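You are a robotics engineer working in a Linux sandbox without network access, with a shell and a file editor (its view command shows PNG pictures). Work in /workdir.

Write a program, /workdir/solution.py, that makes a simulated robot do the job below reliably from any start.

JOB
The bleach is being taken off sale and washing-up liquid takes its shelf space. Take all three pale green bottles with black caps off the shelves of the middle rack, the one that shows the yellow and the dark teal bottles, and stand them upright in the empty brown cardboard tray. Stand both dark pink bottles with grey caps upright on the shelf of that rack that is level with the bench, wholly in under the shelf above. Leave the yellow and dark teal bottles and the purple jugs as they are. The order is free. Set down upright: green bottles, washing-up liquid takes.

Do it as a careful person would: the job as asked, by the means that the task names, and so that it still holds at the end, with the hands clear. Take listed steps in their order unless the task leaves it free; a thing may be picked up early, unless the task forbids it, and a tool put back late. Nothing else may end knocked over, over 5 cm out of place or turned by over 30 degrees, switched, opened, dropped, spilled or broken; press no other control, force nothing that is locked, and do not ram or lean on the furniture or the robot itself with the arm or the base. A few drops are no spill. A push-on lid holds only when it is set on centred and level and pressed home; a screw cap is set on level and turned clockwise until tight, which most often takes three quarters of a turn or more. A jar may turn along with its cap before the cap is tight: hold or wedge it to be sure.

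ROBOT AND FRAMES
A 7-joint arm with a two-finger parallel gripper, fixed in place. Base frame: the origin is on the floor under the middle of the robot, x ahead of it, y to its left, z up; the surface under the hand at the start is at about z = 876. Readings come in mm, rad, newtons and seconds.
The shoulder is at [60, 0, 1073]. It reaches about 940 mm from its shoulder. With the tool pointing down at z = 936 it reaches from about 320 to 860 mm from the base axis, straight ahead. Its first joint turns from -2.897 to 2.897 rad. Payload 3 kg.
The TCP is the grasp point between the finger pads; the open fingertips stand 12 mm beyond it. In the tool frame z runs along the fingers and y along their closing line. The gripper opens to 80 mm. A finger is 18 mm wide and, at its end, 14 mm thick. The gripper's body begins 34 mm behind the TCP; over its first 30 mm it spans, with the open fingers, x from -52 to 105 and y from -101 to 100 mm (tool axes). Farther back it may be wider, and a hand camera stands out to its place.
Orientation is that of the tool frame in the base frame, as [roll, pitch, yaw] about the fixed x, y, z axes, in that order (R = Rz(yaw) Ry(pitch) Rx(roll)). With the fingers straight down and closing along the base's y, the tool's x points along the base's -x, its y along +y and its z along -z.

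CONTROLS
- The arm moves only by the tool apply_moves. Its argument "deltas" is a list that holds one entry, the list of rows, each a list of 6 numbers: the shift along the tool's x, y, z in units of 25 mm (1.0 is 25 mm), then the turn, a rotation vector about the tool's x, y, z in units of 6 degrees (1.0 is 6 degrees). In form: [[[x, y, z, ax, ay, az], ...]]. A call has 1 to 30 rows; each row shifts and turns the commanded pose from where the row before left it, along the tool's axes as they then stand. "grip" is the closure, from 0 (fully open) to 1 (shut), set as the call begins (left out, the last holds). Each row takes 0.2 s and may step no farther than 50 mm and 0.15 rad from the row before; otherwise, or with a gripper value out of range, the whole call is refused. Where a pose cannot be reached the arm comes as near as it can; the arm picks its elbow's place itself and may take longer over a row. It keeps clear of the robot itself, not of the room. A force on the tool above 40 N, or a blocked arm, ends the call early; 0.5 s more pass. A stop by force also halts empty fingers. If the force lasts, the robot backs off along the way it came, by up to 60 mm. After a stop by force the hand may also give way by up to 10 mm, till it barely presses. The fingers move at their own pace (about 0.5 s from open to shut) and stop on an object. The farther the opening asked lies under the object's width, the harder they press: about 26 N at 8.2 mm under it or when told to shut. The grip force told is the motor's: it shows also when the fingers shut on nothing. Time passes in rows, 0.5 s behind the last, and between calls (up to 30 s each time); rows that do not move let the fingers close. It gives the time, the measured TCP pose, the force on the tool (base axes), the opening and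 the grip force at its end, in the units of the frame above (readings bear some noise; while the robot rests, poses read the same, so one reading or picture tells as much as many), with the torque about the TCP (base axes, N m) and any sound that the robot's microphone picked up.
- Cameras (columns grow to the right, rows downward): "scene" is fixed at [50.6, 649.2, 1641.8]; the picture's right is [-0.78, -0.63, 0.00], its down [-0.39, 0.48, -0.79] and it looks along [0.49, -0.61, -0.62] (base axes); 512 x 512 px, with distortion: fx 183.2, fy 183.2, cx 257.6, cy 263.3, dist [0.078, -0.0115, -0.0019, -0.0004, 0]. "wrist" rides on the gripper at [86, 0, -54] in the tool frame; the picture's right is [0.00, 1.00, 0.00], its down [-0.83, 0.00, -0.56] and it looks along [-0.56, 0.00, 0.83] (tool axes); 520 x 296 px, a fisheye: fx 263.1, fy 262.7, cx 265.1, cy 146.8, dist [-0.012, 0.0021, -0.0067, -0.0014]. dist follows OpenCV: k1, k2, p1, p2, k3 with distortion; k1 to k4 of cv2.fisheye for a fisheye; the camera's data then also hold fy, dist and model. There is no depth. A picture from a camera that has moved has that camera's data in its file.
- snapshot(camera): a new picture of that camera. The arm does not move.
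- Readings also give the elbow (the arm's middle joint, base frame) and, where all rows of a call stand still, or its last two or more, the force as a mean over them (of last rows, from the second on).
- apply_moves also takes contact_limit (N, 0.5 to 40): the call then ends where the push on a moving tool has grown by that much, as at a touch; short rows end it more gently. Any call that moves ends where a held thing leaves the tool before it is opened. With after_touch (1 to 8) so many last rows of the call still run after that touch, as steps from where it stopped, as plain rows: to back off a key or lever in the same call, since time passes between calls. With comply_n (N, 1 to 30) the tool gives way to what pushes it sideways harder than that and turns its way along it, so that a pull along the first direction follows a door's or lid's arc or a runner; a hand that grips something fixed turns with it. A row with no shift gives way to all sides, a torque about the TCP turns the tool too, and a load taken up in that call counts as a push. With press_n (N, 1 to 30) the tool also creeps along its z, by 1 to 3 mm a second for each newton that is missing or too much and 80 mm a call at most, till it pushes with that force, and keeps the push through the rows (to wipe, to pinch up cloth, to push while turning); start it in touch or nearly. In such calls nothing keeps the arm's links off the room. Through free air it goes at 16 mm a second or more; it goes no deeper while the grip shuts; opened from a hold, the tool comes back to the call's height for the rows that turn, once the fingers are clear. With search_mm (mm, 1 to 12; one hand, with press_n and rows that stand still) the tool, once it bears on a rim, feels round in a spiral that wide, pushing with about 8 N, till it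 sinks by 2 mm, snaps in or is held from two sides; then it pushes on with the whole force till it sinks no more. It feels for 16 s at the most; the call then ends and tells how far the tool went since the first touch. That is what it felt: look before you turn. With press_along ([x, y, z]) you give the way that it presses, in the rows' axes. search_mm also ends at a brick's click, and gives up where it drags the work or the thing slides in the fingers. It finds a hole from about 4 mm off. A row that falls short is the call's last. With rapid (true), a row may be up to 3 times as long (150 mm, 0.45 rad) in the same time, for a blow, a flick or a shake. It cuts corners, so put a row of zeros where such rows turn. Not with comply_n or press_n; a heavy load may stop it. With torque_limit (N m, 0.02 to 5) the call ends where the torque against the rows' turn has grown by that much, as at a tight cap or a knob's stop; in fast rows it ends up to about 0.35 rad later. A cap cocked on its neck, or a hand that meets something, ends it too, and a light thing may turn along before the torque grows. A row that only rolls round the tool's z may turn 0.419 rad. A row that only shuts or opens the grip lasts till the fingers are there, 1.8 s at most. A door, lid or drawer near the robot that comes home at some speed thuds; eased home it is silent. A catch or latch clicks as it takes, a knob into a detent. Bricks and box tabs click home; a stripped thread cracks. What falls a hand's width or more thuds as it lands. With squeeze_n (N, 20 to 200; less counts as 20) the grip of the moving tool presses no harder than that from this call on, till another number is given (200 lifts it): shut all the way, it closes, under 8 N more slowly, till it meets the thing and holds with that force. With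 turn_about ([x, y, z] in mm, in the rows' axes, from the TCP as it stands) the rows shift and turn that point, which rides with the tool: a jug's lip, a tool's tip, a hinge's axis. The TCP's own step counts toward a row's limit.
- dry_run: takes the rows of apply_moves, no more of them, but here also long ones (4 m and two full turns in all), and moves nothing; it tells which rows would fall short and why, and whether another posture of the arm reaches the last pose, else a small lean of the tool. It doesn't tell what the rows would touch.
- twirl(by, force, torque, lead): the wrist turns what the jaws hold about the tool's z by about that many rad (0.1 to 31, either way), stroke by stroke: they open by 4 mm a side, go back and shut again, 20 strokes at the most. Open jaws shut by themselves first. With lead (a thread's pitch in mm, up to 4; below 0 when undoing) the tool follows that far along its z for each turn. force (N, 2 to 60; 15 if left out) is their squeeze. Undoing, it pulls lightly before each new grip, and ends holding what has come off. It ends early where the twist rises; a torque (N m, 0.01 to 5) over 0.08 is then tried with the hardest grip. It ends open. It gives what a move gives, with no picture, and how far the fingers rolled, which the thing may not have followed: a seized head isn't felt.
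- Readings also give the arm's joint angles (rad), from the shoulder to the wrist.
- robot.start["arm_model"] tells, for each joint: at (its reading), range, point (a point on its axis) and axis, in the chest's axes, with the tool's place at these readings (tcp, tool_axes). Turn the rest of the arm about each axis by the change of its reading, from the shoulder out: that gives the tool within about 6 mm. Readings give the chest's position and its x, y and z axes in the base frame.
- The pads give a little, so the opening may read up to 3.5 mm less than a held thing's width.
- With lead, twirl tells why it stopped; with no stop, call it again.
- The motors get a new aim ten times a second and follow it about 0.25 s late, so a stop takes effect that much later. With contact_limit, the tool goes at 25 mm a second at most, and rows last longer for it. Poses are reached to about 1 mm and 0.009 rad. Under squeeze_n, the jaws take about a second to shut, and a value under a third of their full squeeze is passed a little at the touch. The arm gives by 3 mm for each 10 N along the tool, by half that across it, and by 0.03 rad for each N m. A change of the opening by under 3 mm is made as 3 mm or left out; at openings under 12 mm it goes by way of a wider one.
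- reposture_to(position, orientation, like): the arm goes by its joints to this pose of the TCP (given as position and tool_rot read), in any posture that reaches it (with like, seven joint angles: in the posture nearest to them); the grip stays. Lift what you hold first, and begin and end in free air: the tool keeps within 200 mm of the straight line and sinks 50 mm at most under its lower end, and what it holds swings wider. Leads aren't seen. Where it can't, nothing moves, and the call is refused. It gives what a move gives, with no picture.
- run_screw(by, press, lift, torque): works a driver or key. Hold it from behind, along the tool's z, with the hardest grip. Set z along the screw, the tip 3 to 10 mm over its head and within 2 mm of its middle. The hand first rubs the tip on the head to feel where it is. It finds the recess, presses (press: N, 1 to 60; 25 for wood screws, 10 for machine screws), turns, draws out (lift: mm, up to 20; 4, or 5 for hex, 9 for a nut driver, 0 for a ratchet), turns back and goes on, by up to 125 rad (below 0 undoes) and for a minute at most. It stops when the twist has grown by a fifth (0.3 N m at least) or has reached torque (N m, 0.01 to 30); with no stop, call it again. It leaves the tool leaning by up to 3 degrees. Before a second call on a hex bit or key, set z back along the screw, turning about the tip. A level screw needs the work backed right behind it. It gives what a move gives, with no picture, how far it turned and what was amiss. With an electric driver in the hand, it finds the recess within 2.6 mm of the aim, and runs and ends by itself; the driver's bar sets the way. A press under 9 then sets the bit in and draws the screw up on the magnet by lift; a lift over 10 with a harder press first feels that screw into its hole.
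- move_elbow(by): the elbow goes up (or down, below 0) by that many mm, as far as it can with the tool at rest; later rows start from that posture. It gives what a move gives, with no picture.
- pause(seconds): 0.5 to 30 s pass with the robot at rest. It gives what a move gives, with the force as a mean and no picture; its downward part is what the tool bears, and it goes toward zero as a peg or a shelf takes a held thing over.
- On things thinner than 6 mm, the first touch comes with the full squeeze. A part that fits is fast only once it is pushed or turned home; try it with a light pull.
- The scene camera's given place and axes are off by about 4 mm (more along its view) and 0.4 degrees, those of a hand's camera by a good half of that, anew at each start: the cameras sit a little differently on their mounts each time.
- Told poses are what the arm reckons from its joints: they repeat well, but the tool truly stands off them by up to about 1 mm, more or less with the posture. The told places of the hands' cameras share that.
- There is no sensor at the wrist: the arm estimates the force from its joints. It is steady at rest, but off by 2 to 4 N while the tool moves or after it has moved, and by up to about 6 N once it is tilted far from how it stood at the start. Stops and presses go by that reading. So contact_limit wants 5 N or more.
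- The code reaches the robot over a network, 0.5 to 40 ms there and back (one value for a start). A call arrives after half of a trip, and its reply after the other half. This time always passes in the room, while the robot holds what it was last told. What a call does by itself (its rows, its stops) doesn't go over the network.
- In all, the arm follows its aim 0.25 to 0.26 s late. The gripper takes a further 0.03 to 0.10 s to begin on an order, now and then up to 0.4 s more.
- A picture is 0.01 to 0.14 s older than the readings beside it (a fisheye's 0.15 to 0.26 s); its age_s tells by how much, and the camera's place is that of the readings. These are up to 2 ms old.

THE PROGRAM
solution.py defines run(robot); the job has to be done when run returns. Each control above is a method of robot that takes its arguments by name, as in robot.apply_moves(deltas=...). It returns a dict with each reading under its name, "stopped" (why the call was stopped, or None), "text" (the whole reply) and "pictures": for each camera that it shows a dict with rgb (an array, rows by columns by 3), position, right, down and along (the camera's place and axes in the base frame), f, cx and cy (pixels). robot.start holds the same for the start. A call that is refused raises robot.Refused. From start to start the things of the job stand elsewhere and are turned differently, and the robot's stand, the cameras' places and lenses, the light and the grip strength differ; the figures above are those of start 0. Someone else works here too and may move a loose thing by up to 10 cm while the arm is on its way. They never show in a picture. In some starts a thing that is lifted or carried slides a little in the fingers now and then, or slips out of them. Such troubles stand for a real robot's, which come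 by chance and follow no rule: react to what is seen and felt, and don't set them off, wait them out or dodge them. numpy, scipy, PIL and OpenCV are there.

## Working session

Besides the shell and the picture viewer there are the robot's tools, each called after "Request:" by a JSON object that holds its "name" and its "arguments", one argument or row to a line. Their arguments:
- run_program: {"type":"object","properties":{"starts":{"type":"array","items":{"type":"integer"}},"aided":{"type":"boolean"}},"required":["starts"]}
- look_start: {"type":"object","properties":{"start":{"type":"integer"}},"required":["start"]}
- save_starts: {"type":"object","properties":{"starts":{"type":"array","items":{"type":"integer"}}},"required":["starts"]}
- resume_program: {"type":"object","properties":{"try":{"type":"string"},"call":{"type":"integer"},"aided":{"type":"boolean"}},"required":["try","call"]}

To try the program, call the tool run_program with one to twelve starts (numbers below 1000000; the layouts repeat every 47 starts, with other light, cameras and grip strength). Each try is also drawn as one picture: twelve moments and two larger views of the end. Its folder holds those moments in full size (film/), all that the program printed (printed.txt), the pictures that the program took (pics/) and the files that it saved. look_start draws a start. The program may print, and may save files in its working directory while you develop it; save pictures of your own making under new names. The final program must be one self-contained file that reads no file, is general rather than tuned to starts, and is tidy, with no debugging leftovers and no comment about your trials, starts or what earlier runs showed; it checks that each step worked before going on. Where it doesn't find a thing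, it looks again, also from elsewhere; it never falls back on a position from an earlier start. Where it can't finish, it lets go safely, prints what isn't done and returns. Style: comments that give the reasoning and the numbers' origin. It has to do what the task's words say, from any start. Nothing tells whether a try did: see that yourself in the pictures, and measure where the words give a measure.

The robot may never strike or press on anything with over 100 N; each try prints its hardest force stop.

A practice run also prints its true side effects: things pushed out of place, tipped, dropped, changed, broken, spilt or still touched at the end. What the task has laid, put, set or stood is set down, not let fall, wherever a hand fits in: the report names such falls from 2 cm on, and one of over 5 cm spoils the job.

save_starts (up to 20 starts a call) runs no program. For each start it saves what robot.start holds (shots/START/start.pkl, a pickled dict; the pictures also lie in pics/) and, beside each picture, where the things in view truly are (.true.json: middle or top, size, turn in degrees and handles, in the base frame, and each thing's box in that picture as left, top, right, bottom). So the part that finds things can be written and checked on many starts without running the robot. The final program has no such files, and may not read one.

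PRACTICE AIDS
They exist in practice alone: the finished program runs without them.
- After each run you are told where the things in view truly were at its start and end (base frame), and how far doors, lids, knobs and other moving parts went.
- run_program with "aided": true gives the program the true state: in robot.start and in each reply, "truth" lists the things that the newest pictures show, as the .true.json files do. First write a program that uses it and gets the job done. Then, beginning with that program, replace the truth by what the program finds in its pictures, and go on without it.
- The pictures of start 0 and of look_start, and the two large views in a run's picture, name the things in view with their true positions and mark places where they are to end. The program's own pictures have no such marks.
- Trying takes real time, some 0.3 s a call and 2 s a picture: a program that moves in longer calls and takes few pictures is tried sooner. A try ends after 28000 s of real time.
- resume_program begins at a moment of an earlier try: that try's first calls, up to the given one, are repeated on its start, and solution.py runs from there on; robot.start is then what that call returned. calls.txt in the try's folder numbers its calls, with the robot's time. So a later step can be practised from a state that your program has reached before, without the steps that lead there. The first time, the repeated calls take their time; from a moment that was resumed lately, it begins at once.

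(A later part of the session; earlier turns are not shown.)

```bash
cd /workdir && cat src/b_world.py; cat dev/t51.py dev/t52.py
```

```text
# ------------------------------------------------------------------ shapes and distances
# A solid is an upright box with rounded edges: x, y, yaw, half length, half width, edge radius, foot, top.
def solid(xy, yaw, half_x, half_y, radius, foot, top):
    return xy[0], xy[1], yaw, half_x, half_y, radius, foot, top


# The robot's own plate and the mast with its head, measured in the pictures.
ROBOT_SOLIDS = [solid((-20, 40), 0, 185, 170, 0, 680, 745), solid((-160, 168), 0, 32, 32, 32, 700, 1600),
                solid((-140, 168), 0, 45, 98, 20, 1515, 1620)]


def solid_gap(s, c, ball):
    """Distance of balls (centres c; radius, added radius, half height: so also upright drums) from solids s."""
    dx, dy = c[..., 0] - s[..., 0], c[..., 1] - s[..., 1]
    a = np.abs(dx * s[..., 2] + dy * s[..., 3]) - s[..., 4]
    b = np.abs(dy * s[..., 2] - dx * s[..., 3]) - s[..., 5]
    flat = (np.sqrt(np.maximum(a, 0) ** 2 + np.maximum(b, 0) ** 2) + np.minimum(np.maximum(a, b), 0)
            - s[..., 6] - ball[..., 1])
    high = np.abs(c[..., 2] - s[..., 7]) - s[..., 8] - ball[..., 2]
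    return (np.sqrt(np.maximum(flat, 0) ** 2 + np.maximum(high, 0) ** 2) + np.minimum(np.maximum(flat, high), 0)
            - ball[..., 0])


class Space:
    """The arm, with its fingers at some opening and perhaps a load, among solids."""

    def __init__(self, solids, opening, load=None):
        """load: (up, drums), the room's up in the tool's axes and (centre in these axes, radius, half height)."""
        balls = [(link, *b, 0, 0) for link, bs in ARM_BALLS.items() for b in bs]
        balls += [(7, *b, 0, 0) for b in HAND_BALLS]
        balls += [(7, 0, side * (opening / 2 + y), z, r, 0, 0) for y, z, r in FINGER_BALLS for side in (-1, 1)]
        self.up, drums = load or (None, [])
        balls += [(7, *centre, 0, r, h) for centre, r, h in drums]
        balls = np.array(balls, float)
        self.link, self.local, self.ball = balls[:, 0].astype(int), balls[:, 1:4], balls[:, 4:]
        self.starts = np.searchsorted(self.link, np.arange(9))
        self.reach = self.ball[:, :1] + self.ball[:, [1, 1, 2]]
        self.reach[(self.link == 0) & (self.local[:, 2] < -100)] = -1e4  # the arm's foot meets nothing new

        x, y, yaw, hx, hy, r, foot, top = np.array(list(solids) + ROBOT_SOLIDS, float).T
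        c, s = np.cos(yaw), np.sin(yaw)
        self.solids = np.stack([x, y, c, s, hx - r, hy - r, r, (foot + top) / 2, (top - foot) / 2], 1)
        self.middle = self.solids[:, [0, 1, 7]]
        self.extent = np.stack([abs(c) * hx + abs(s) * hy, abs(s) * hx + abs(c) * hy, (top - foot) / 2], 1)

        # The hand and its load against the shoulder, the upper arm and the thick part of the forearm.
        late = np.flatnonzero((self.link >= 5) & ((self.ball[:, 0] > 23) | (self.ball[:, 1] > 0)))
        forearm = np.flatnonzero(self.link == 4)[:5]
        pairs = [(i, j) for i in late for j in np.flatnonzero(self.link <= 1)]
        pairs += [(i, j) for i in late if self.link[i] == 7 for j in forearm]
        self.pair_a, self.pair_b = np.array(pairs).T
        size = self.ball[:, 0] + np.hypot(self.ball[:, 1], self.ball[:, 2])
        self.pair_size = size[self.pair_a] + size[self.pair_b]

    def centres(self, R, P):
        out = np.empty((len(R), len(self.link), 3))
        for k in range(8):
            part = slice(self.starts[k], self.starts[k + 1])
            out[:, part] = self.local[part] @ R[:, k].transpose(0, 2, 1) + P[:, k, None]
        return out

    def near(self, C, within):
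        """Posture, ball and solid numbers and the gap, for all pairs whose bounding boxes come within this."""
        low, high = (C - self.reach).min((0, 1)) - within, (C + self.reach).max((0, 1)) + within
        some = np.flatnonzero(((self.middle + self.extent > low) & (self.middle - self.extent < high)).all(1))
        close = True
        for k in range(3):
            limit = (self.reach[:, k, None] + self.extent[some, k] + within).astype(np.float32)
            close = close & (np.abs(C[..., k, None].astype(np.float32)
                                    - self.middle[some, k].astype(np.float32)) < limit)
        n, b, s = np.nonzero(close)
        return n, b, some[s], solid_gap(self.solids[some[s]], C[n, b], self.ball[b])

    def gap(self, q, within=40.0):
        """The least clearance at each posture, up to the given bound."""
        q = np.atleast_2d(q)
        if len(q) == 0:
            return np.zeros(0)
        if len(q) > 200:
            return np.concatenate([self.gap(q[i:i + 200], within) for i in range(0, len(q), 200)])
        R, P = frames(q)
        C = self.centres(R, P)
        own = (norm(C[:, self.pair_a] - C[:, self.pair_b]) - self.pair_size).min(1)
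        out = np.minimum(np.minimum(own, agility(R, P)[0]), within)
        n, _, _, d = self.near(C, within)
        np.minimum.at(out, n, d)
        return out

    def contacts(self, R, P, within):
        """Posture number, gap and the gap's slope by the joints, for all pairs that come within this."""
        C = self.centres(R, P)
        n, b, s, d = self.near(C, within)
        n, b, s, d = (v[d < within] for v in (n, b, s, d))
        away = (solid_gap(self.solids[s][:, None], C[n, b][:, None] + 0.1 * np.eye(3), self.ball[b][:, None])
                - d[:, None]) / 0.1
        between = C[:, self.pair_a] - C[:, self.pair_b]
        own = norm(between) - self.pair_size
        m, k = np.nonzero(own < within)
        first = np.concatenate([0 * n, self.link[self.pair_b[k]] + 1])
        n, b, d = np.concatenate([n, m]), np.concatenate([b, self.pair_a[k]]), np.concatenate([d, own[m, k]])
        away = np.concatenate([away, between[m, k] / norm(between[m, k])[:, None]])
        axes = R[n, :7, :, 2] * SENSE[:, None]
        slope = (np.cross(axes, C[n, b][:, None] - P[n, :7]) * away[:, None]).sum(2)
        joints = np.arange(7)
        slope *= (joints >= first[:, None]) & (joints <= self.link[b][:, None])
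        free, freer = agility(R, P)
        m = np.flatnonzero(free < within)
        return np.r_[n, m], np.r_[d, free[m]], np.vstack([slope, freer[m]])

    def level(self, q, rounds=3):
        """The nearest postures in which the load hangs upright, and whether that was reached."""
        if self.up is None:
            return q, np.ones(len(q), bool)
        for _ in range(rounds):
            R, P = frames(q)
            lean = np.cross(R[:, 7] @ self.up, UP)[:, :2]
            q = np.clip(q + least_step(jacobian(R, P)[:, 3:5], LEVER * lean), Q_MIN + Q_SPARE, Q_MAX - Q_SPARE)
        return q, (frames(q)[0][:, 7] @ self.up)[:, 2] > np.cos(0.02)


# ------------------------------------------------------------------ the rack and the goods
BENCH = 876.0  # the bench top and the shelf that is level with it
UPPER = 1250.0  # the next shelf up
# The rack's build, measured in its own axes (u into it from its front, v to the left from its middle).
POST_INSIDE, BAY, RACK_DEPTH, LIP = 490.0, 533.0, 382.0, 30.0
DECKS = (UPPER, 1613.0, 1985.0)
CARD_DROP = 75.0  # a price card hangs down this far from a deck's top
TRAY_HALF, TRAY_HEIGHT, TRAY_WALL = np.array([150.0, 100.0]), 60.0, 4.0

# Each kind of goods as a stack of (foot, top, half depth, half width, edge radius, shift to the left),
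# measured in pictures rectified to the thing's own plane.
STACKS = {
    "green": [(0, 155, 35, 35, 35, 0), (155, 172, 30, 30, 30, 0), (172, 184, 23, 23, 23, 0), (184, 206, 16, 16, 16, 0)],
    "pink": [(0, 145, 33, 33, 33, 0), (145, 165, 29, 29, 29, 0), (165, 182, 22, 22, 22, 0), (182, 216, 16, 16, 16, 0)],
    "purple": [(0, 195, 29, 59, 20, 0), (195, 214, 28, 52, 22, 0), (214, 226, 23, 38, 20, 3),
               (226, 253, 17, 17, 17, 5)],
    "yellow": [(0, 198, 23, 38, 15, 0), (198, 209, 21, 29, 17, 0), (209, 243, 19, 19, 19, 0)],
    "teal": [(0, 135, 25, 47, 18, 0), (135, 155, 24, 38, 18, 9), (155, 175, 22, 27, 20, 19),
             (175, 214, 18, 19, 18, 21)],
}
WANTED = {"green": 3, "pink": 2, "tray": 1}
# On the caps, which span 186 to 206 and 200 to 216 mm. Lower down the pads would meet the shoulder or hook into
# the neck ring and drag the bottle as they open.
GRIP_HEIGHT = {"green": 198.0, "pink": 208.0}


class Plan2D:
    """A place and a turn in the plan view, with the axes that go with them."""

    def __init__(self, xy, yaw):
        self.xy, self.yaw = np.array(xy, float), yaw

    def to_base(self, uv):
        return self.xy + np.asarray(uv) @ [unit(self.yaw), unit(self.yaw + np.pi / 2)]

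    def to_own(self, xy):
        return (np.asarray(xy)[..., :2] - self.xy) @ [unit(-self.yaw), unit(np.pi / 2 - self.yaw)]

    def point(self, u, v, z):
        u, v, z = np.broadcast_arrays(u, v, z)
        return np.concatenate([self.to_base(np.stack([u, v], -1)), z[..., None]], -1)

    def box(self, u0, u1, v0, v1, foot, top, radius=0):
        middle = self.to_base([(u0 + u1) / 2, (v0 + v1) / 2])
        return solid(middle, self.yaw, abs(u1 - u0) / 2, abs(v1 - v0) / 2, radius, foot, top)


class Thing(Plan2D):
    def __init__(self, kind, xy, z, yaw=0.0):
        super().__init__(xy, yaw)
        self.kind, self.z, self.moves = kind, z, 0

    @property
    def pose(self):
        return np.r_[self.xy, self.yaw]

    def solids(self):
        if self.kind == "tray":
            (a, b), w, z, top = TRAY_HALF, TRAY_WALL, self.z, self.z + TRAY_HEIGHT
            walls = (-a, a, -b, w - b), (-a, a, b - w, b), (-a, w - a, -b, b), (a - w, a, -b, b)
            return [self.box(-a, a, -b, b, z, z + w)] + [self.box(*wall, z, top) for wall in walls]
        return [self.box(-a, a, left - b, left + b, self.z + foot, self.z + top, r)
                for foot, top, a, b, r, left in STACKS[self.kind]]

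    def grip_point(self):
        return np.array([*self.xy, self.z + GRIP_HEIGHT[self.kind]])

    def as_load(self, R):
        """This bottle as it hangs from a tool with axes R that holds it by the cap."""
        up = R.T @ UP
        return up, [(up * ((foot + top) / 2 - GRIP_HEIGHT[self.kind]), r, (top - foot) / 2)
                    for foot, top, r, *_ in STACKS[self.kind]]


def rack_solids(rack, cards):
    """Bench, decks, posts, wall, the racks at either side (shut off whole), the sign and the price cards."""
    out = [rack.box(-420, RACK_DEPTH, -1000, 1600, BENCH - 60, BENCH),
           rack.box(RACK_DEPTH, RACK_DEPTH + 100, -BAY, BAY, 0, 2100),
           rack.box(-3, RACK_DEPTH, -BAY, BAY, DECKS[1] - LIP, 2100),
           rack.box(0, RACK_DEPTH, -BAY, BAY, UPPER - LIP, UPPER),
           rack.box(-25, 0, -POST_INSIDE + 5, -900, 1335, 1900)]
    for side in (-1, 1):
        out += [rack.box(-3, 12, side * POST_INSIDE, side * BAY, BENCH, 2100),
                rack.box(RACK_DEPTH - 12, RACK_DEPTH, side * POST_INSIDE, side * BAY, BENCH, 2100),
                rack.box(-12, RACK_DEPTH, side * BAY, side * 1600, BENCH, 2100)]
    return out + [rack.box(-5, 2, v0, v1, deck - CARD_DROP, deck) for v0, v1, deck in cards]


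class Scene:
    """What is known of the room."""

    def __init__(self, camera):
        self.rack = None
        self.things, self.cards, self.clutter = [], [], []
        self.fallen = []  # where a bottle may be lying
        self.fixtures = [solid(camera, 0, 50, 50, 50, camera[2] - 50, camera[2] + 50)]  # the scene camera

    def solids(self, *without):
        if self.rack is None:
            # Until the rack is found the arm keeps near its base and high up, where it started.
            return self.fixtures + [solid((inner + 300) * unit(a), a, 300, 600, 0, 0, top)
                                    for a in np.radians([-90, -45, 0, 45, 90])
                                    for inner, top in ((545, 2500), (270, 1100))]
        return (self.fixtures + rack_solids(self.rack, self.cards) + self.clutter + self.fallen
                + [s for thing in self.things if thing not in without for s in thing.solids()])

    def screens(self):
        """What hides things from a camera, apart from other things."""
        return rack_solids(self.rack, self.cards)[2:]

    def surface(self, point):
        """The height of the shelf or bench under a point."""
        return UPPER if point[2] > UPPER and self.rack.to_own(point)[0] > 0 else BENCH

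    def of_kind(self, *kinds):
        return [thing for thing in self.things if thing.kind in kinds]

    @property
    def tray(self):
        return next(iter(self.of_kind("tray")), None)

    def missing(self):
        return [kind for kind, count in WANTED.items() for _ in range(count - len(self.of_kind(kind)))]

    def in_place(self, thing):
        if thing.kind == "green":
            return bool(self.tray) and thing.z < UPPER and (np.abs(self.tray.to_own(thing.xy)) < TRAY_HALF - 30).all()
        u, v = self.rack.to_own(thing.xy)
        return thing.z < UPPER and u > 50 and abs(v) < POST_INSIDE - 33

    def pending(self):
        return [thing for thing in self.of_kind("green", "pink") if not self.in_place(thing)]
from again import *
from truthworld import GOODS
import collections
vv=np.arange(-POST_INSIDE, POST_INSIDE, 4)
out={}; miss=collections.Counter(); N=0
for r in sorted(glob.glob('/workdir/runs/02[2-9]*')+glob.glob('/workdir/runs/03*')):
    run=os.path.basename(r)
    if run.startswith('028'): continue
    res=[]
    for k,G in enumerate(surveys(run)):
        if 'scene' not in G[-1]['pictures']: continue
        e,sc,T=redo(G,stock=False,most=40); e.balance('wrist',e.pictures)
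        V=[]
        for deck in DECKS[:2]:
            pts=sc.rack.point(-1,vv[:,None],deck-np.arange(CARD_DROP-25,CARD_DROP+4,2))
            V.append([(p.sample(p.full_size(p.open),pts).min(1)>.5)*np.sign(p.sample(np.float32(p.shares['yellow']),pts).max(1)-.5) for p in e.pictures])
        res.append(np.array(V))
        th=[(kk,sc.rack.to_own(xy),z) for kk,xy,z,_ in G[-1]['things'] if kk not in WANTED]; N+=1
        for g in GOODS:
            if not any(kk==g[0] and z==g[3] and norm(uv-g[1:3])<25 for kk,uv,z in th): miss[g[:4],k>0]+=1; g[1]<100 and print('front miss',run,k,g,[(kk,uv.round().tolist()) for kk,uv,z in th if z==g[3] and norm(uv-g[1:3])<90])
        for kk,uv,z in th:
            if not any(z==g[3] and norm(uv-g[1:3])<45 for g in GOODS): print('phantom',run,k,kk,uv.round(),z)
    out[run]=res
pickle.dump(out,open('/tmp/votes.pkl','wb')); print(N,*sorted(miss.items()),sep='\n')
import pickle,numpy as np,collections
from scipy import ndimage
out=pickle.load(open('/tmp/votes.pkl','rb')); v=np.arange(-490,490,4)
T=[(-470,-368,0),(322,426,0),(-368,-266,1),(165,267,1)]
for name,acc,test in (('old',0,lambda x:x>0),('acc',1,lambda x:x>0),('acc>=',1,lambda x:x>=0)):
    c=collections.Counter(); ph=[]; ext=[]
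    for run,res in out.items():
        tot=0
        for k,V in enumerate(res):
            tot=V.sum(1)+acc*tot; cs=[]
            for d in (0,1):
                runs=ndimage.find_objects(ndimage.label(ndimage.binary_closing(test(tot[d]),np.ones(7)))[0])
                cs+=[(int(v[r][0]-3),int(v[r][-1]+3),d) for r in runs if len(v[r])>12]
            o=[]
            for a,b,d in T:
                m=[x for x in cs if x[2]==d and x[0]<b and x[1]>a]
                o.append('MISS' if not m else 'ok' if min(x[0] for x in m)<a+6 and max(x[1] for x in m)>b-6 and len(m)==1 else 'part')
                if m and (a-m[0][0]>22 or m[-1][1]-b>22): ext.append((run,k,m))
                if name=='acc>=' and o[-1]!='ok': print(run,k,m)
            c[tuple(o)]+=1
            ph+=[(run,k,x) for x in cs if not any(x[2]==d and x[0]<b and x[1]>a for a,b,d in T)]
    print(name,dict(c),'\n phantoms',len(ph),ph[:12],'\n long',len(ext),ext[:12])
print('lower', [(r[4:],k,m) for r,k,m in ext if m[0][2]==0 and k==0], [p for p in ph if p[2][2]==0])
V=out['025_start68'][0][0]; m=(v>-225)&(v<-150); print(V[:,m].astype(int))
```

```bash
cd /workdir && cat src/f_job.py
```

```text
# ------------------------------------------------------------------ the job
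OPEN = 62.0  # mm between the pads: 15 on either side of a cap
LIFT = SLIDE  # a bottle is lifted this far before it moves sideways ...
HOVER = SLIDE + 9  # ... and brought this far above its new place, from where the surface is felt for
# The bottles are taken by their caps: the bodies leave only 5 mm a side in the open jaws, and at cap height the
# hand passes over the shoulders of other goods. Under a shelf the fingers must point nearly level. The camera
# goes below the hand, where there is more room.
ANY_PITCH = tool_axes(0.0, np.radians([4, 10, 16, 22, 29, 37, 50, 65, 85]))
LOW_PITCH = ANY_PITCH[:6]
# A push is made with the hand on edge, where it is slim, and 8 mm over the shelf. The lower finger then meets the
# bottle about 60 mm up, low enough to slide it and not tip it.
PUSH_HEIGHT = 110.0


def lift_of(thing):
    """Up, but no farther from the shoulder: the deepest bottles stand at the very end of the arm's reach."""
    out = thing.grip_point() - SHOULDER
    return LIFT * np.r_[-out[:2] * out[2] / (out[:2] @ out[:2]), 1]


def moved_tool(q, by):
    p, R = tool_pose(q)
    return solve_ik(p + by, R, q, spare=Q_SPARE - 0.04)


def legs(path, marks):
    """A path in parts that end where the TCP has these distances left to go; each with its distance."""
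    left, at = np.r_[np.cumsum(norm(np.diff(tool_pose(path)[0], axis=0))[::-1])[::-1], 0], 0
    for mark in marks:
        stop = int(np.argmax(left <= mark))
        if stop > at or mark == marks[0]:
            yield path[at:stop + 1], float(left[stop])
            at = stop


class Job:
    def __init__(self, robot):
        self.arm = Arm(robot)
        self.scene = Scene(np.array(robot.start["pictures"]["scene"]["position"]))
        self.eyes = Eyes(robot, self.arm, self.scene)
        self.missed = np.zeros((0, 7))  # grasps that the arm strayed from; after two, the like of them is shunned

    # -------------------------------------------------------------- looking around
    def view(self, places, yaw, dip, *keep_out):
        """Take a picture from the first of these camera places that can be reached, looking along yaw and down
        by dip. The camera looks 34 degrees to the side of the fingers."""
        arm, R = self.arm, tool_axes(yaw, dip + np.radians(34))
        space = Space(self.scene.solids() + list(keep_out), arm.width)
        for place in places:
            point = place - R @ CAMERA_AT
            q, miss = solve_ik(point, R, arm.q, spare=Q_SPARE + 0.12)
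            if miss[0] > 1 or space.gap(q)[0] < 30 or abs(q[0, 2]) > 1.2:
                q, gap, _ = postures_at(space, point, R, any_yaw=False)
                q = q[gap >= max(min(gap.max(initial=0), 30), 20)][:2]
            with contextlib.suppress(Strayed):
                arm.follow(space, way_out(space, arm.q))
                path = find_path(space, arm.q, q, wanted=14)
                if path is not None:
                    arm.follow(space, path)
                    return self.eyes.look()

    def survey_bench(self, aside):
        """Down at the bench, from a ring round the base."""
        for yaw in np.radians([-75, -25, 25, 75]) + 0.25 * aside:
            places = [np.r_[SHOULDER[:2] + r * unit(yaw), z] for z in (1430, 1380) for r in (220, 260, 190)]
            self.view(places, yaw, np.radians(68 - 8 * abs(aside)))

    def survey_racks(self, aside):
        for yaw in np.radians([50, 0, -50]) + 0.25 * aside:
            self.view([np.r_[r * unit(yaw), z] for z in (1400, 1340) for r in (320, 280)], yaw, np.radians(8))

    def survey_shelves(self, aside):
        """Along both shelves from above the goods' shoulders, to see those at the back too."""
        rack = self.scene.rack
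        own, unknown = rack.to_own(SHOULDER)[1], rack.box(-10, RACK_DEPTH, -BAY, BAY, BENCH, 2100)
        for z, dip, sides in ((1170, 20, [-400, -130, 130, 400]), (1480, 8, [330, 0, -330])):
            for v in np.array(sides) + 90 * aside:
                places = [rack.point(u, v + f * (own - v), z)
                          for u, f in ((-230 + 60 * abs(aside), 0), (-280, 0.2), (-200, 0.4), (-330, 0.4))]
                self.view(places, rack.yaw + np.clip((v - own) / 2500 - v / 1800, -0.3, 0.3), np.radians(dip), unknown)

    def survey(self):
        """Find everything afresh. While something is missing, the views are taken again from a little aside."""
        arm, scene, eyes = self.arm, self.scene, self.eyes
        if scene.rack is None:
            arm.grip(80)
            if arm.p[2] < 1280:  # clear of whatever stands on the bench
                arm.check(arm.shift((1280 - arm.p[2]) * UP, 30))
        else:
            eyes.pictures = []
        for aside in (0, 1, -1):
            self.survey_bench(aside)
            if scene.rack is None:
                self.survey_racks(aside)
                if not eyes.find_rack():
                    continue
            eyes.take_stock(WANTED)
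            self.survey_shelves(aside)
            eyes.take_stock(OUTLINES)
            if not scene.missing():
                scene.fallen = []
                break
        else:
            if scene.rack is None:
                raise Trouble("the rack was not found")
        eyes.align_on_tray()
        eyes.sure = True

    # -------------------------------------------------------------- choosing a move
    def loaded(self, thing, load):
        """The space for a carry. The tray's walls count as higher, in case the bottle slides."""
        walls = [(*wall[:7], wall[7] + SLIDE) for tray in self.scene.of_kind("tray") for wall in tray.solids()[1:]]
        return Space(self.scene.solids(thing) + walls, 31, load)

    def grasps(self, thing, axes, *without):
        """Postures with the open fingers round the cap, their clearance there and lifted, and their axes' number."""
        space, half = Space(self.scene.solids(thing, *without), OPEN), lift_of(thing) / 2
        q, _, aim = postures_at(space, thing.grip_point() + half, axes)
        if len(q) == 0:
            return q, np.zeros(0), aim
        (low, miss_low), (high, miss_high) = moved_tool(q, -half), moved_tool(q, half)
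        fit = (miss_low + miss_high < 1) & ((norm((low[:, None] - self.missed) * Q_WEIGHT) < 0.3).sum(1) < 2)
        return low, np.where(fit, np.minimum(space.gap(low), space.gap(high)), -99), aim

    def is_free(self, thing, spots, room):
        """Whether the bottle would stand this clear of everything else at these spots (x, y, z of its foot)."""
        z = spots[..., 2].max(initial=BENCH)
        beside = Space([s for s in self.scene.solids(thing) if s[6] < z + 100 and s[7] > z + 10], 0).solids
        return solid_gap(beside, spots[..., None, :] + 100 * UP, np.array([0, 35, 100.0])).min(-1) > room

    def final_spots(self, thing):
        if thing.kind == "green" and not self.scene.tray:
            return np.zeros((0, 3))
        if thing.kind == "green":  # two rows of three, 14 mm from the walls and 24 from each other
            x, y = np.meshgrid([-97, 0, 97], [-47, 47])
            spots = self.scene.tray.point(x, y, BENCH + TRAY_WALL)
            return spots[self.is_free(thing, spots, 10)]
        spots = self.scene.rack.point(*np.meshgrid([85, 180], np.arange(-425, 426, 25)), BENCH)
        spots, chosen = spots[self.is_free(thing, spots, 22)], []
        for spot in spots[np.argsort(norm(spots - SHOULDER))]:
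            if all(norm(spot - other) > 45 for other in chosen):
                chosen.append(spot)
        return np.reshape(chosen[:12], (-1, 3))

    def resting_spots(self, thing):
        """Open places about an arm's easy reach away, where a bottle can be taken again with any pitch."""
        u, v = np.meshgrid([-330, -260, -190, -120, -60, 60], np.arange(-560, 561, 70))
        spots = self.scene.rack.point(u, v, BENCH)
        reach = norm((spots - SHOULDER)[..., :2])
        spots = spots[(reach > 480) & (reach < 740) & self.is_free(thing, spots, 60)]
        if self.scene.tray:
            spots = spots[(np.abs(self.scene.tray.to_own(spots)) > TRAY_HALF).any(1)]
        spots = spots[norm(spots[:, :2] - thing.xy) > 80]
        return spots[np.argsort(norm(spots[:, :2] - thing.xy))[:8]]

    def plan(self, thing, spots, axes, least, later):
        """A grasp, the spot and the postures over it, with this much clearance and with paths between them.
        later: grasps of the other bottles, which the bottle in its new place should leave free."""
        q, gap, aim = self.grasps(thing, axes)
        best = np.array([gap[aim == k].max(initial=-99) for k in range(len(axes))])
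        usable = [k for k in np.argsort(-np.minimum(best, 20) - 0.01 * np.arange(len(axes))) if best[k] >= least]
        usable = usable[:3] + usable[3:][-1:]
        if not usable or len(spots) == 0:
            return None
        kinds, places = (n.ravel() for n in np.meshgrid(usable, np.arange(len(spots))))
        hand, above = Space(self.scene.solids(thing), OPEN), spots + (GRIP_HEIGHT[thing.kind] + HOVER) * UP
        ends, room, pair = postures_at(hand, above[places], axes[kinds], tries=40)
        if len(ends) == 0:
            return None
        down, miss = moved_tool(ends, -HOVER * UP)
        room = np.where(miss < 1, np.minimum(room, hand.gap(down)), -99)
        worth = np.zeros(len(spots))
        for n, spot in enumerate(spots):
            there = Space(Thing(thing.kind, spot[:2], spot[2]).solids(), OPEN)
            for other, other_gap in later:
                kept = np.minimum(other_gap, there.gap(other)).max()
                worth[n] -= 3 * np.clip(min(other_gap.max(), 20) - kept, 0, 25)
            if any(other.kind == thing.kind and other is not thing for other in self.scene.pending()):
                left = np.minimum(room, there.gap(ends)) >= 12
                worth[n] += 3 * min(len(set(places[pair[left]]) - {n}), 3)
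        room[worth[places[pair]] < -2 * (20 - least)] = -99
        score = np.minimum(best[kinds[pair]], 20) + np.minimum(room, 20) + worth[places[pair]]
        score[room < least] = -np.inf
        # Each pitch is tried with its best end postures, then with any, and at last with a longer search. A short
        # carry counts for more than room.
        found = []
        for slack, rounds, short in ((4, 80, 130), (15, 80, np.inf), (15, 350, np.inf)):
            for k in sorted(usable, key=lambda k: -score[kinds[pair] == k].max(initial=-np.inf)):
                fit = (kinds[pair] == k) & (score > score.max() - slack) & (score > -np.inf)
                starts = q[(aim == k) & (gap >= max(least, min(best[k], 20) - slack))]
                loaded = self.loaded(thing, thing.as_load(axes[k]))
                carry = find_path(loaded, moved_tool(starts, lift_of(thing))[0], ends[fit], rounds)
                if carry is not None:
                    end = norm(ends - carry[-1]).argmin()
                    found.append((len(carry) / 5 - score[end] - 2 * min(least_gap(loaded, carry), 8), end, carry))
                    if len(carry) < 90:
                        break
            if any(len(carry) < short for _, _, carry in found):
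                break
        for _, end, carry in sorted(found, key=lambda f: f[0]):
            grasp = moved_tool(carry[:1], -lift_of(thing))[0]
            approach = find_path(Space(self.scene.solids(), OPEN), self.arm.q, grasp)
            if approach is not None:
                return functools.partial(self.move, thing, approach, spots[places[pair[end]]], carry)
        return None

    def plan_push(self, thing):
        """For a bottle so close behind other goods that the hand cannot get round its cap: a short, straight push to
        where it can, with the approach to it."""
        scene, foot = self.scene, np.r_[thing.xy, thing.z]
        heading, length = np.meshgrid(scene.rack.yaw + np.radians(np.arange(-130, 131, 10)), [55, 80])
        way = tool_axes(heading, 0.0)[..., 2]
        ends = foot + length[..., None] * way
        caps = np.repeat(ends.reshape(-1, 3), 2, 0) + (GRIP_HEIGHT[thing.kind] + LIFT / 2) * UP
        _, gap, aim = postures_at(Space(scene.solids(*scene.pending()), OPEN), caps,
                                  np.tile(LOW_PITCH[[0, 2]], (length.size, 1, 1)), tries=30)
        room = np.zeros(length.size)
        np.maximum.at(room, aim // 2, np.minimum(gap, 18))
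        room = ndimage.uniform_filter1d(room.reshape(length.shape), 3)  # a pushed bottle wanders off a little
        good = (room > 8) & self.is_free(thing, ends, 10) & self.is_free(thing, (foot + ends) / 2, 10)
        if not good.any():
            return None
        # The fingers may point up to 32 degrees off the push; then a corner of their 18 mm wide tips makes it.
        which, slant, side = np.indices((good.sum(), 9, 2)).reshape(3, -1)
        heading, length, way, ends, room = (x[good][which] for x in (heading, length, way, ends, room))
        slant = np.radians(8) * (slant - 4)
        axes = tool_axes(heading - slant, 0.0) @ Rot.from_rotvec(np.pi * (side[:, None] - 0.5) * UP).as_matrix()
        corner = 12 * axes[..., 2] + 9 * np.sign(slant)[:, None] * np.cross(UP, axes[..., 2])
        # The shelf that the hand skims counts as 7 mm lower, or it would hide the differences between the strokes.
        skimming = Space([(*s[:7], s[7] - 7 * (s[7] == thing.z)) for s in scene.solids(thing)], 80)
        q, gap, aim = postures_at(skimming, ends - 35 * way - corner + PUSH_HEIGHT * UP, axes, False, tries=24, keep=3)
        if not (gap > 3).any():
            return None
        strokes, gap, aim = [q[gap > 3]], gap[gap > 3], aim[gap > 3]
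        for _ in range(10):  # back from the stroke's end to 15 mm short of the bottle
            q, miss = moved_tool(strokes[0], -(length[aim, None] + 15) / 10 * way[aim])
            strokes, gap = [q] + strokes, np.where(miss < 1, np.minimum(gap, skimming.gap(q)), -99)
        score = np.minimum(gap, 15) + room[aim] / 2 - length[aim] / 50 - 2 * np.abs(slant[aim])
        best = [i for i in np.argsort(-score) if gap[i] > 3]
        for stroke in np.stack(strokes, 1)[best[:6]]:
            if least_gap(Space(scene.solids(thing), 80), stroke) > 3:
                approach = find_path(Space(scene.solids(), 80), self.arm.q, stroke[0])
                if approach is not None:
                    return functools.partial(self.push, thing, approach, stroke)
        return None

    def choose(self):
        """The next move, as a function that makes it. Deep bottles go first, while the bench is still clear for the
        forearm; a bottle that cannot go straight to its place is set down where it can be taken afresh."""
        scene, empty = self.scene, Space(self.scene.solids(), OPEN)
        self.arm.follow(empty, way_out(empty, self.arm.q))
        pending = sorted(scene.pending(), key=lambda t: (t.kind == "pink", t.z >= UPPER, -norm(t.xy - SHOULDER[:2])))
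        shelved = {t: self.grasps(t, LOW_PITCH, *pending)[:2] for t in pending if scene.rack.to_own(t.xy)[0] > 0}
        room = {thing: gap.max(initial=0) for thing, (_, gap) in shelved.items()}
        turns = [(least, thing) for least in (12, 4) for thing in pending if room.get(thing, 99) > 4]
        for thing in shelved:
            if room[thing] < 8 and (move := self.plan_push(thing)):
                return move
        if any(gap < 12 for gap in room.values()):  # pink bottles might come to stand in a hard one's way
            turns.sort(key=lambda turn: turn[1].kind == "pink")
        for least, thing in turns:
            later = [grasps for other, grasps in shelved.items() if other is not thing and room[other] > 4]
            axes = LOW_PITCH if thing in shelved else ANY_PITCH
            move = self.plan(thing, self.final_spots(thing), LOW_PITCH if thing.kind == "pink" else axes, least, later)
            if move is None and least < 12 and thing.moves < 3:
                move = self.plan(thing, self.resting_spots(thing), axes, least, later)
                move = move or (thing in shelved and self.plan_push(thing))
            if move:
                return move
        return None

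    # -------------------------------------------------------------- making it
    def reach(self, path, opening):
        """Bring the fingers to a bottle, with fresh looks on the way: from afar the scene camera sees more, from near
        the wrist camera. If something has been moved, the way that the hand came is the one known to be free."""
        self.arm.grip(opening)
        space, behind = Space(self.scene.solids(), opening), []
        for leg, left in legs(path, (9999, 800, 450, 260, 160, 90, 40, 0)):
            self.arm.follow(space, leg)
            behind.append(leg)
            if not all(self.eyes.check(camera) for camera in ["wrist"] * (left <= 260) + ["scene"] * (left > 90)):
                back = np.vstack(behind[-4:])[::-1]
                if least_gap(Space(self.scene.solids(), opening), back) > 2:
                    self.arm.follow(space, back)
                raise Trouble("something seems to have been moved")

    def take(self, thing):
        arm = self.arm
        arm.grip(0)
        if not 26 < arm.width < 36:
            arm.grip(OPEN)
            raise Trouble("the fingers did not close on a cap")
        arm.holding, arm.firm = thing.as_load(arm.R), arm.width
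        thing.moves += 1

    def way_to(self, thing, spots):
        """For the bottle in the hand: one of the spots and a path to just above it, or None."""
        if len(spots) == 0:
            return None
        arm, hand = self.arm, Space(self.scene.solids(thing), OPEN)
        loaded = self.loaded(thing, arm.holding)
        R = tool_pose(loaded.level(arm.q[None])[0][0])[1]
        ends, room, place = postures_at(hand, spots + (GRIP_HEIGHT[thing.kind] + HOVER) * UP, R)
        out = way_out(loaded, arm.q)
        for least in (12, 4):
            path = find_path(loaded, out[-1], ends[room >= least])
            if path is not None:
                return spots[place[norm(ends - path[-1]).argmin()]], np.vstack([out[:-1], path])
        return None

    def travel(self, thing, path):
        """Carry the bottle along a path; False if something is seen to have been moved. It fills the wrist camera's
        picture, so the scene camera keeps watch, last before the bottle's foot comes level with the tray's rim.
        The rest of the way is felt for."""
        arm, loaded = self.arm, self.loaded(thing, self.arm.holding)
        for leg, left in legs(path, (600, 260, 100, 0)):
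            if left > 0:
                arm.follow(loaded, leg)
                if not self.eyes.check("scene", held=thing):
                    return False
            else:
                arm.follow(loaded, leg, contact_limit=14)
        return True

    def lower(self, thing, surface):
        """Lower the bottle till it stands on a surface at this height. A touch that comes early may mean that it
        has slid, and counts if a second push gets no farther; it cannot have slid by more than its cap's height."""
        arm, down = self.arm, surface + GRIP_HEIGHT[thing.kind]
        for _ in range(12):
            start = arm.p[2]
            try:
                arm.check(arm.shift(max(down - 8 - start, -60) * UP, 2, contact_limit=6))
            except Stopped:
                if arm.p[2] < down + 3 or (arm.p[2] > start - 1.5 and arm.p[2] < down + 22):
                    return
                if arm.p[2] > start - 1.5:
                    raise
            if arm.p[2] < down - 6:
                break
        raise Stopped("the bottle did not come to stand where it should")

    def carry(self, thing, spot, path):
        """Stand the bottle on the spot or, if that can no longer be had, on another."""
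        arm, origin = self.arm, np.r_[thing.xy, thing.z][None]
        with contextlib.suppress(Stopped):
            arm.check(arm.shift(lift_of(thing), 3))
        arm.check_hold()  # one that has slid already is put back and taken afresh
        loaded = self.loaded(thing, arm.holding)
        path = polish(loaded, np.vstack([arm.q, path[1:]]), 4, 9)  # the bottle was not taken exactly as planned
        way = (spot, path) if least_gap(loaded, path) > 2 else self.way_to(thing, spot[None])
        wanted, bumped = spot[None], False
        for _ in range(8):
            choices = [wanted, self.final_spots(thing)] * (not bumped) + [self.resting_spots(thing), origin]
            way = way or next(filter(None, (self.way_to(thing, spots) for spots in choices)), None)
            if way is None:
                break
            (spot, path), way = way, None
            try:
                if self.travel(thing, path):
                    return self.lower(thing, spot[2])
                wanted = np.zeros((0, 3))
            except Strayed:
                pass
            except Stopped:  # the scene must be wrong hereabouts, so the bottle is parked till after a new survey
                bumped, self.eyes.sure = True, False
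                with contextlib.suppress(Stopped):
                    arm.check(arm.shift(LIFT * UP, 3))
        raise Trouble("no way was left for the bottle in the hand")

    def let_go(self, thing):
        """Open, at first only a little so that the bottle settles between the pads, and see that it stands there."""
        arm = self.arm
        thing.xy, thing.z, arm.holding = arm.p[:2].copy(), self.scene.surface(arm.p), None
        if arm.width > EMPTY:
            arm.grip(arm.width + 8)
        arm.grip(OPEN)
        if not self.eyes.check("wrist", [thing]):  # it may lie anywhere within its length and a little
            self.scene.fallen.append(solid(arm.p, 0, 250, 250, 250, thing.z, thing.z + 70))

    def push(self, thing, approach, stroke):
        """Push and draw back; the next survey tells how it went."""
        self.reach(approach, 80)
        arm, space = self.arm, Space(self.scene.solids(thing), 80)
        start, self.eyes.sure = arm.p, False
        with contextlib.suppress(Trouble):
            arm.follow(space, stroke, contact_limit=14)
        thing.xy = thing.xy + (arm.p - start)[:2]
        arm.follow(space, np.vstack([arm.q, stroke[norm(tool_pose(stroke)[0] - arm.p).argmin()::-1]]))

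    def move(self, thing, approach, spot, path):
        """However the carry ends, a bottle still in the hand is stood on what is under it before the fingers open."""
        try:
            self.reach(approach, OPEN)
        except Strayed:
            self.missed = np.vstack([self.missed, approach[-1]])
            raise
        self.take(thing)
        try:
            self.carry(thing, spot, path)
        except Exception:
            if self.arm.width > EMPTY:
                with contextlib.suppress(Trouble):
                    self.lower(thing, self.scene.surface(self.arm.p))
            raise
        finally:
            self.let_go(thing)

    def work(self):
        """Survey, move bottles till none is left or something is in doubt, and so on, till a survey leaves no move
        to make. So the last survey checks the result, and it ends with the hand well clear."""
        for _ in range(10):
            try:
                self.survey()
                moves = 0
                while self.eyes.sure and moves < 15 and (move := self.choose()):
                    moves += 1
                    with contextlib.suppress(Strayed):
                        move()
                if moves == 0:
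                    break
            except Exception as why:  # whatever went wrong, the hand is empty by now and a fresh survey is the way on
                print(f"Looking again: {why}.")

    def report(self):
        scene = self.scene
        faults = ["the rack was not found"] if scene.rack is None else (
            [f"a {kind} {'was' if kind == 'tray' else 'bottle was'} not found" for kind in scene.missing()]
            + [f"a {thing.kind} bottle is not in its place" for thing in scene.pending()])
        print("Not done: " + "; ".join(faults) + "." if faults else "Done: all five bottles are seen in their places.")


def run(robot):
    job = Job(robot)
    job.work()
    job.report()
```

```bash
cd /workdir && cat src/a_arm.py src/e_hand.py; cat dev/build.py
```

```text
import contextlib
import functools

import cv2
import numpy as np
from scipy import ndimage
from scipy.linalg import solve_banded
from scipy.optimize import minimize
from scipy.spatial.transform import Rotation as Rot

UP = np.array([0.0, 0.0, 1.0])


def unit(angle):
    return np.array([np.cos(angle), np.sin(angle)])


def norm(v):
    return np.sqrt((v * v).sum(-1))


# ------------------------------------------------------------------ the arm
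# Link lengths and twists (modified Denavit-Hartenberg; mm, quarter turns), the joints' senses, zeros and
# ranges, all as robot.start["arm_model"] tells them.
SHOULDER = np.array([60.0, 0.0, 1073.0])
LINKS = [(0, 0, 0), (0, 0, -1), (0, 316, 1), (82.5, 0, 1), (-82.5, 384, -1), (0, 0, 1), (88, 0, 1)]
TOOL_LENGTH = 207.0
SENSE = np.array([1, 1, 1, -1, 1, -1, 1.0])
ZERO = np.array([0, 0, 0, 0, 0, np.pi, np.pi])
Q_MIN = np.array([-2.862, -1.727, -2.862, 0.105, -2.862, -0.575, -3.647])
Q_MAX = np.array([2.862, 1.727, 2.862, 3.036, 2.862, 3.124, 2.076])
# Plans keep this far from the joints' ends, as the arm's own posture differs a little. From the ends of the three
# joints that swing the elbow it draws back by itself.
Q_SPARE = np.array([0.33, 0.08, 0.33, 0.08, 0.33, 0.08, 0.08])
LEVER = 200.0  # mm that one rad of the tool's turn counts for


def frames(q):
    """Axes (n, 8, 3, 3) and origins (n, 8, 3) of the seven links and the tool for postures q (n, 7)."""
    t = np.atleast_2d(q) * SENSE + ZERO
    c, s = np.cos(t)[..., None], np.sin(t)[..., None]
    R, P = np.empty((len(t), 8, 3, 3)), np.empty((len(t), 8, 3))
    (x, y, z), p = np.eye(3), SHOULDER
    for i, (a, d, twist) in enumerate(LINKS):
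        if twist:
            y, z = twist * z, -twist * y
        p = p + a * x + d * z
        x, y = c[:, i] * x + s[:, i] * y, c[:, i] * y - s[:, i] * x
        R[:, i, :, 0], R[:, i, :, 1], R[:, i, :, 2], P[:, i] = x, y, z, p
    R[:, 7], P[:, 7] = R[:, 6], p + TOOL_LENGTH * z
    return R, P


def tool_pose(q):
    R, P = frames(q)
    return (P[0, 7], R[0, 7]) if np.ndim(q) == 1 else (P[:, 7], R[:, 7])


def jacobian(R, P):
    """(n, 6, 7): the TCP's shift and the tool's turn (times LEVER) for each joint."""
    axes = R[:, :7, :, 2] * SENSE[:, None]
    return np.concatenate([np.cross(axes, P[:, 7:] - P[:, :7]), LEVER * axes], 2).transpose(0, 2, 1)


def least_step(J, error, damping=3.0):
    """The smallest joint step that removes the error."""
    Jt = J.transpose(0, 2, 1)
    return (Jt @ np.linalg.solve(J @ Jt + damping ** 2 * np.eye(J.shape[1]), error[..., None]))[..., 0]


def self_motion(J):
    """The joint direction that swings the elbow and leaves the tool at rest."""
    return np.linalg.svd(J)[2][:, -1]


def agility(R, P):
    """How far each posture is from a singular one, and the slope of that by the joints. Where the tool moves less
    than 15 mm per rad in its worst direction, the arm jams or starts to shake; so what it has above that is counted
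    like mm of clearance. A stretched elbow is singular too, but harmless and needed for the deepest bottles."""
    J = jacobian(R, P)
    squares, ways = np.linalg.eigh(J @ J.transpose(0, 2, 1))
    least, way = np.sqrt(np.abs(squares[:, 0])), ways[:, None, :, 0]
    shifts, turns = J[:, :3].transpose(0, 2, 1), J[:, 3:].transpose(0, 2, 1)
    parts = (way @ J).transpose(0, 2, 1) / (least[:, None, None] + 1e-6)
    inner = np.cumsum(parts * turns, 1)
    outer_shift, outer_turn = (np.cumsum((parts * x)[:, ::-1], 1)[:, ::-1] - parts * x for x in (shifts, turns))
    slope = (way[..., :3] * (np.cross(turns, outer_shift) + np.cross(inner, shifts))
             + way[..., 3:] * np.cross(turns, outer_turn)).sum(2) / LEVER
    straight = np.maximum(1 - np.arccos(np.clip((R[:, 2, :, 2] * R[:, 4, :, 2]).sum(1), -1, 1)), 0)
    slope[:, 3] -= 120 * (straight > 0)
    return least - 15 + 120 * straight, slope


def solve_ik(p, R, q, rounds=30, spare=Q_SPARE):
    """Postures for the tool pose (p, R), from q by smallest steps, as the arm does itself; and the miss."""
    q = np.atleast_2d(q)
    for _ in range(rounds):
        F, P = frames(q)
        turn = Rot.from_matrix(R @ F[:, 7].transpose(0, 2, 1)).as_rotvec()
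        error = np.concatenate([p - P[:, 7], LEVER * turn], 1)
        if np.abs(error).max() < 0.05:
            break
        step = least_step(jacobian(F, P), error)
        step *= 0.5 / np.maximum(0.5, np.abs(step).max(1, keepdims=True))
        q = np.clip(q + step, Q_MIN + spare, Q_MAX - spare)
    return q, norm(error)


def tool_axes(yaw, pitch):
    """Fingers pointing along yaw and down by pitch, closing along a level line, with the camera below them."""
    yaw, pitch = np.broadcast_arrays(yaw, pitch)
    z = np.stack([np.cos(yaw) * np.cos(pitch), np.sin(yaw) * np.cos(pitch), -np.sin(pitch)], -1)
    y = np.stack([-np.sin(yaw), np.cos(yaw), 0 * yaw], -1)
    return np.stack([np.cross(y, z), y, z], -1)


# Balls (x, y, z, radius) that cover each link in its own axes. Those of the upper arm and forearm are 6 mm
# oversize, because the elbow's place is only foreseen, not commanded.
ARM_BALLS = {
    0: [(0, -75, 0, 62), (0, -25, 0, 62), (0, -35, -65, 62), (0, 0, -130, 66), (0, 0, -190, 72)],
    1: [(0, 0, 75, 62), (0, 0, 25, 62), (0, -65, 35, 62), (0, -125, 5, 64), (0, -175, 0, 64)],
    2: [(0, 0, -95, 66), (30, 25, -55, 64), (82, 58, 0, 62), (82, 20, 0, 62)],
    3: [(0, 0, 20, 62), (0, 0, 58, 62), (-45, 40, 30, 64), (-82, 95, 0, 66)],
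    4: [(0, 0, -230, 64), (0, 30, -190, 58), (0, 65, -155, 44), (0, 82, -115, 40), (0, 90, -75, 41),
        (0, 90, -40, 45), (0, 82, 0, 55), (0, 40, 0, 57)],
    5: [(0, 0, 6, 53), (45, 8, 4, 52), (88, 43, 0, 52), (88, 10, 0, 49), (88, -20, 0, 49)],
    6: [(0, 0, 55, 48), (0, 0, 80, 48), (0, -42, 84, 29), (0, -64, 86, 25)],
}
# The hand in the tool's axes: its body (y within 101, from 34 mm behind the TCP), the block on its -x side
# (out to 52), and the camera with its stalk (out to 105 and more).
HAND_BALLS = ([(0, y, -56, 24) for y in (-78, -52, -26, 0, 26, 52, 78)]
              + [(0, y, -84, 30) for y in (-73, -44, -15, 15, 44, 73)]
              + [(x, y, -46, 13) for x in (-8, 8) for y in (-89, 89)]
              + [(-40, y, z, 17) for y in (-14, 14) for z in (-52, -72)]
              + [(0, 85, -112, 16), (42, 0, -92, 15), (64, 0, -80, 15), (88, 0, -58, 25)])
CAMERA_AT = np.array([86.0, 0.0, -54.0])
FINGER_BALLS = [(8, 3, 11), (11, -13, 12), (14, -28, 14)]  # out from the pad's face, z, radius
# ------------------------------------------------------------------ driving the arm
EMPTY = 20.0  # fingers that shut below this hold nothing: the caps read 29 mm or so, the necks little less
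SLIDE = 15.0  # a bottle can slide this far down in the fingers before its cap leaves the pads


class Trouble(Exception):
    """A step did not go as planned."""


class Strayed(Trouble):
    """The arm or its load has left the path without touching anything; a new path will do."""


class Stopped(Trouble):
    """The arm or its load has met something."""


class Slipped(Trouble):
    """The load has left the fingers."""


class Arm:
    def __init__(self, robot):
        self.robot = robot
        self.holding, self.firm = None, 0.0  # what it holds, as a load for Space, and the opening at a firm hold
        self.read(robot.start)

    def read(self, reply):
        self.q, self.p = np.array(reply["joint angles"]), np.array(reply["position"])
        self.R = Rot.from_euler("xyz", reply["tool_rot"]).as_matrix()
        self.width = reply["grip_width"]
        return reply

    def rows(self, points, axes, **options):
        """One call through these tool poses. Counting from the measured pose makes up for the arm's sag."""
        p, R = np.vstack([self.p, points]), np.concatenate([self.R[None], axes])
        back = R[:-1].transpose(0, 2, 1)
        shift = (back @ np.diff(p, axis=0)[..., None])[..., 0] / 25
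        turn = Rot.from_matrix(back @ R[1:]).as_rotvec() / np.radians(6)
        return self.read(self.robot.apply_moves(deltas=[np.hstack([shift, turn]).tolist()], **options))

    def shift(self, by, step, **options):
        n = int(np.clip(np.ceil(norm(by) / step), 1, 30))
        return self.rows(self.p + np.arange(1, n + 1)[:, None] / n * by, np.repeat(self.R[None], n, 0), **options)

    def grip(self, opening):
        self.read(self.robot.apply_moves(deltas=[[[0.0] * 6] * 2], grip=float(1 - opening / 80)))

    def rest(self):
        self.check(self.read(self.robot.pause(seconds=0.5)))

    def check(self, reply):
        if self.holding and self.width < EMPTY:
            raise Slipped("a bottle slipped out of the fingers")
        if reply["stopped"]:
            raise Stopped(f"the arm was stopped ({reply['stopped']})")

    def check_hold(self):
        """With less of the cap between them the pads give more: 1.6 mm when only its rim is left, against 0.4 of
        noise. From then on the bottle counts as longer."""
        if self.holding and self.width < self.firm - 0.8:
            up, drums = self.holding
            self.holding, self.firm = (up, drums + [(centre - SLIDE * up, r, h) for centre, r, h in drums]), self.width
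            raise Strayed("a bottle slid in the fingers")

    def swing_elbow(self, q):
        """To posture q, which has the tool where it is, in small steps so that the tool stays in place."""
        start = self.q
        p, R = tool_pose(q)
        for f in np.linspace(0, 1, int(np.abs(q - start).max() / 0.3) + 2)[1:]:
            like = solve_ik(p, R, start + f * (q - start), spare=0.02)[0][0]
            try:
                self.check(self.read(self.robot.reposture_to(
                    position=p.tolist(), orientation=Rot.from_matrix(R).as_euler("xyz").tolist(), like=like.tolist())))
            except self.robot.Refused as why:
                raise Strayed(f"the elbow could not be swung ({why})")

    def foresee(self, space, path, least):
        """How many postures of the path rows alone will follow with this clearance, the elbow going its own way."""
        q, own = self.q, []
        for planned, p, R in zip(path, *tool_pose(path)):
            q, miss = solve_ik(p, R, q, 6, spare=0.0)
            spare, planned_spare = (np.minimum(each - Q_MIN, Q_MAX - each) for each in (q[0], planned))
            near_end = (spare < np.minimum(planned_spare - 0.04, 0.1)).any()
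            if miss[0] > 1.0 or np.abs(q[0] - planned).max() > 0.6 or near_end:
                break
            own.append(q[0])
        return int(np.cumprod(space.gap(np.reshape(own, (-1, 7))) > least[:len(own)]).sum())

    def follow(self, space, path, **options):
        """Drive along a path: by rows as far as they keep to it, then the elbow is put right where there is room."""
        path = respace(path, STEP / 2)
        room = space.gap(path)
        at, swung = 0, False
        while at < len(path) - 1:
            end = at + self.foresee(space, path[at + 1:], np.minimum(room[at + 1:] - 2.5, 18))
            if end == at and swung:  # a swing leaves the elbow a few mm off; the links' balls allow for that
                end = at + self.foresee(space, path[at + 1:at + 9], np.minimum(room[at + 1:] - 7, 2))
                if end == at:
                    raise Strayed("the arm cannot keep to its path")
            elif end < len(path) - 1:
                roomy = at + np.flatnonzero(room[at:end + 1] >= min(room[at:end + 1].max(), 20))
                if not swung and (end == at or (roomy[0] == at and np.abs(self.q - path[at]).max() > 0.08)):
                    self.swing_elbow(path[at])
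                    swung = True
                    continue
                end = roomy[-1] if roomy[-1] > at else end
            at, swung = at + self.glide(path[at:end + 1], room[at:end + 1], **options), False

    def glide(self, path, room, **options):
        """One call along as much of the path as fits in it; returns how many postures that was. The arm lags
        0.25 s and cuts corners, so rows are short where it is narrow. With a bottle they are shorter still: should
        it slip, the hand must come to rest before it knocks it over."""
        p, R = tool_pose(path)
        room = ndimage.minimum_filter1d(room, 7)[1:]
        pace = np.maximum(0.35 * room, 4) if self.holding else np.maximum(0.9 * room, 7)
        turn = Rot.from_matrix(R[:-1].transpose(0, 2, 1) @ R[1:]).magnitude()
        rows = np.cumsum(np.max([norm(np.diff(p, axis=0)), 330 * turn, 220 * np.abs(np.diff(path, axis=0)).max(1)], 0)
                         / pace + 1e-6)
        count = max(1, int((rows < 27).sum()))
        n = int(np.ceil(rows[count - 1])) + 2
        ramp = np.minimum(1, np.minimum(np.arange(n) + 1, n - np.arange(n)) / 3)  # the bottle must not swing
        at = np.interp(np.cumsum(ramp) / ramp.sum() * rows[count - 1], np.r_[0, rows], np.arange(len(path)))
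        p, R = tool_pose(np.stack([np.interp(at, np.arange(len(path)), column) for column in path.T], 1))
        self.check(self.rows(p, R, **options))
        self.check_hold()
        if norm(self.p - p[-1]) > 6:
            raise Strayed("the arm fell short of its path")
        return count
import glob,sys
def build(out='/workdir/sol.py',spy=False):
    fs=sorted(glob.glob('/workdir/src/*.py'))
    if spy: fs+=['/workdir/dev/spy.py']
    open(out,'w').write('\n\n'.join(open(f).read() for f in fs))
if __name__=='__main__':
    build(sys.argv[1] if len(sys.argv)>1 else '/workdir/sol.py', 'spy' in sys.argv)
```

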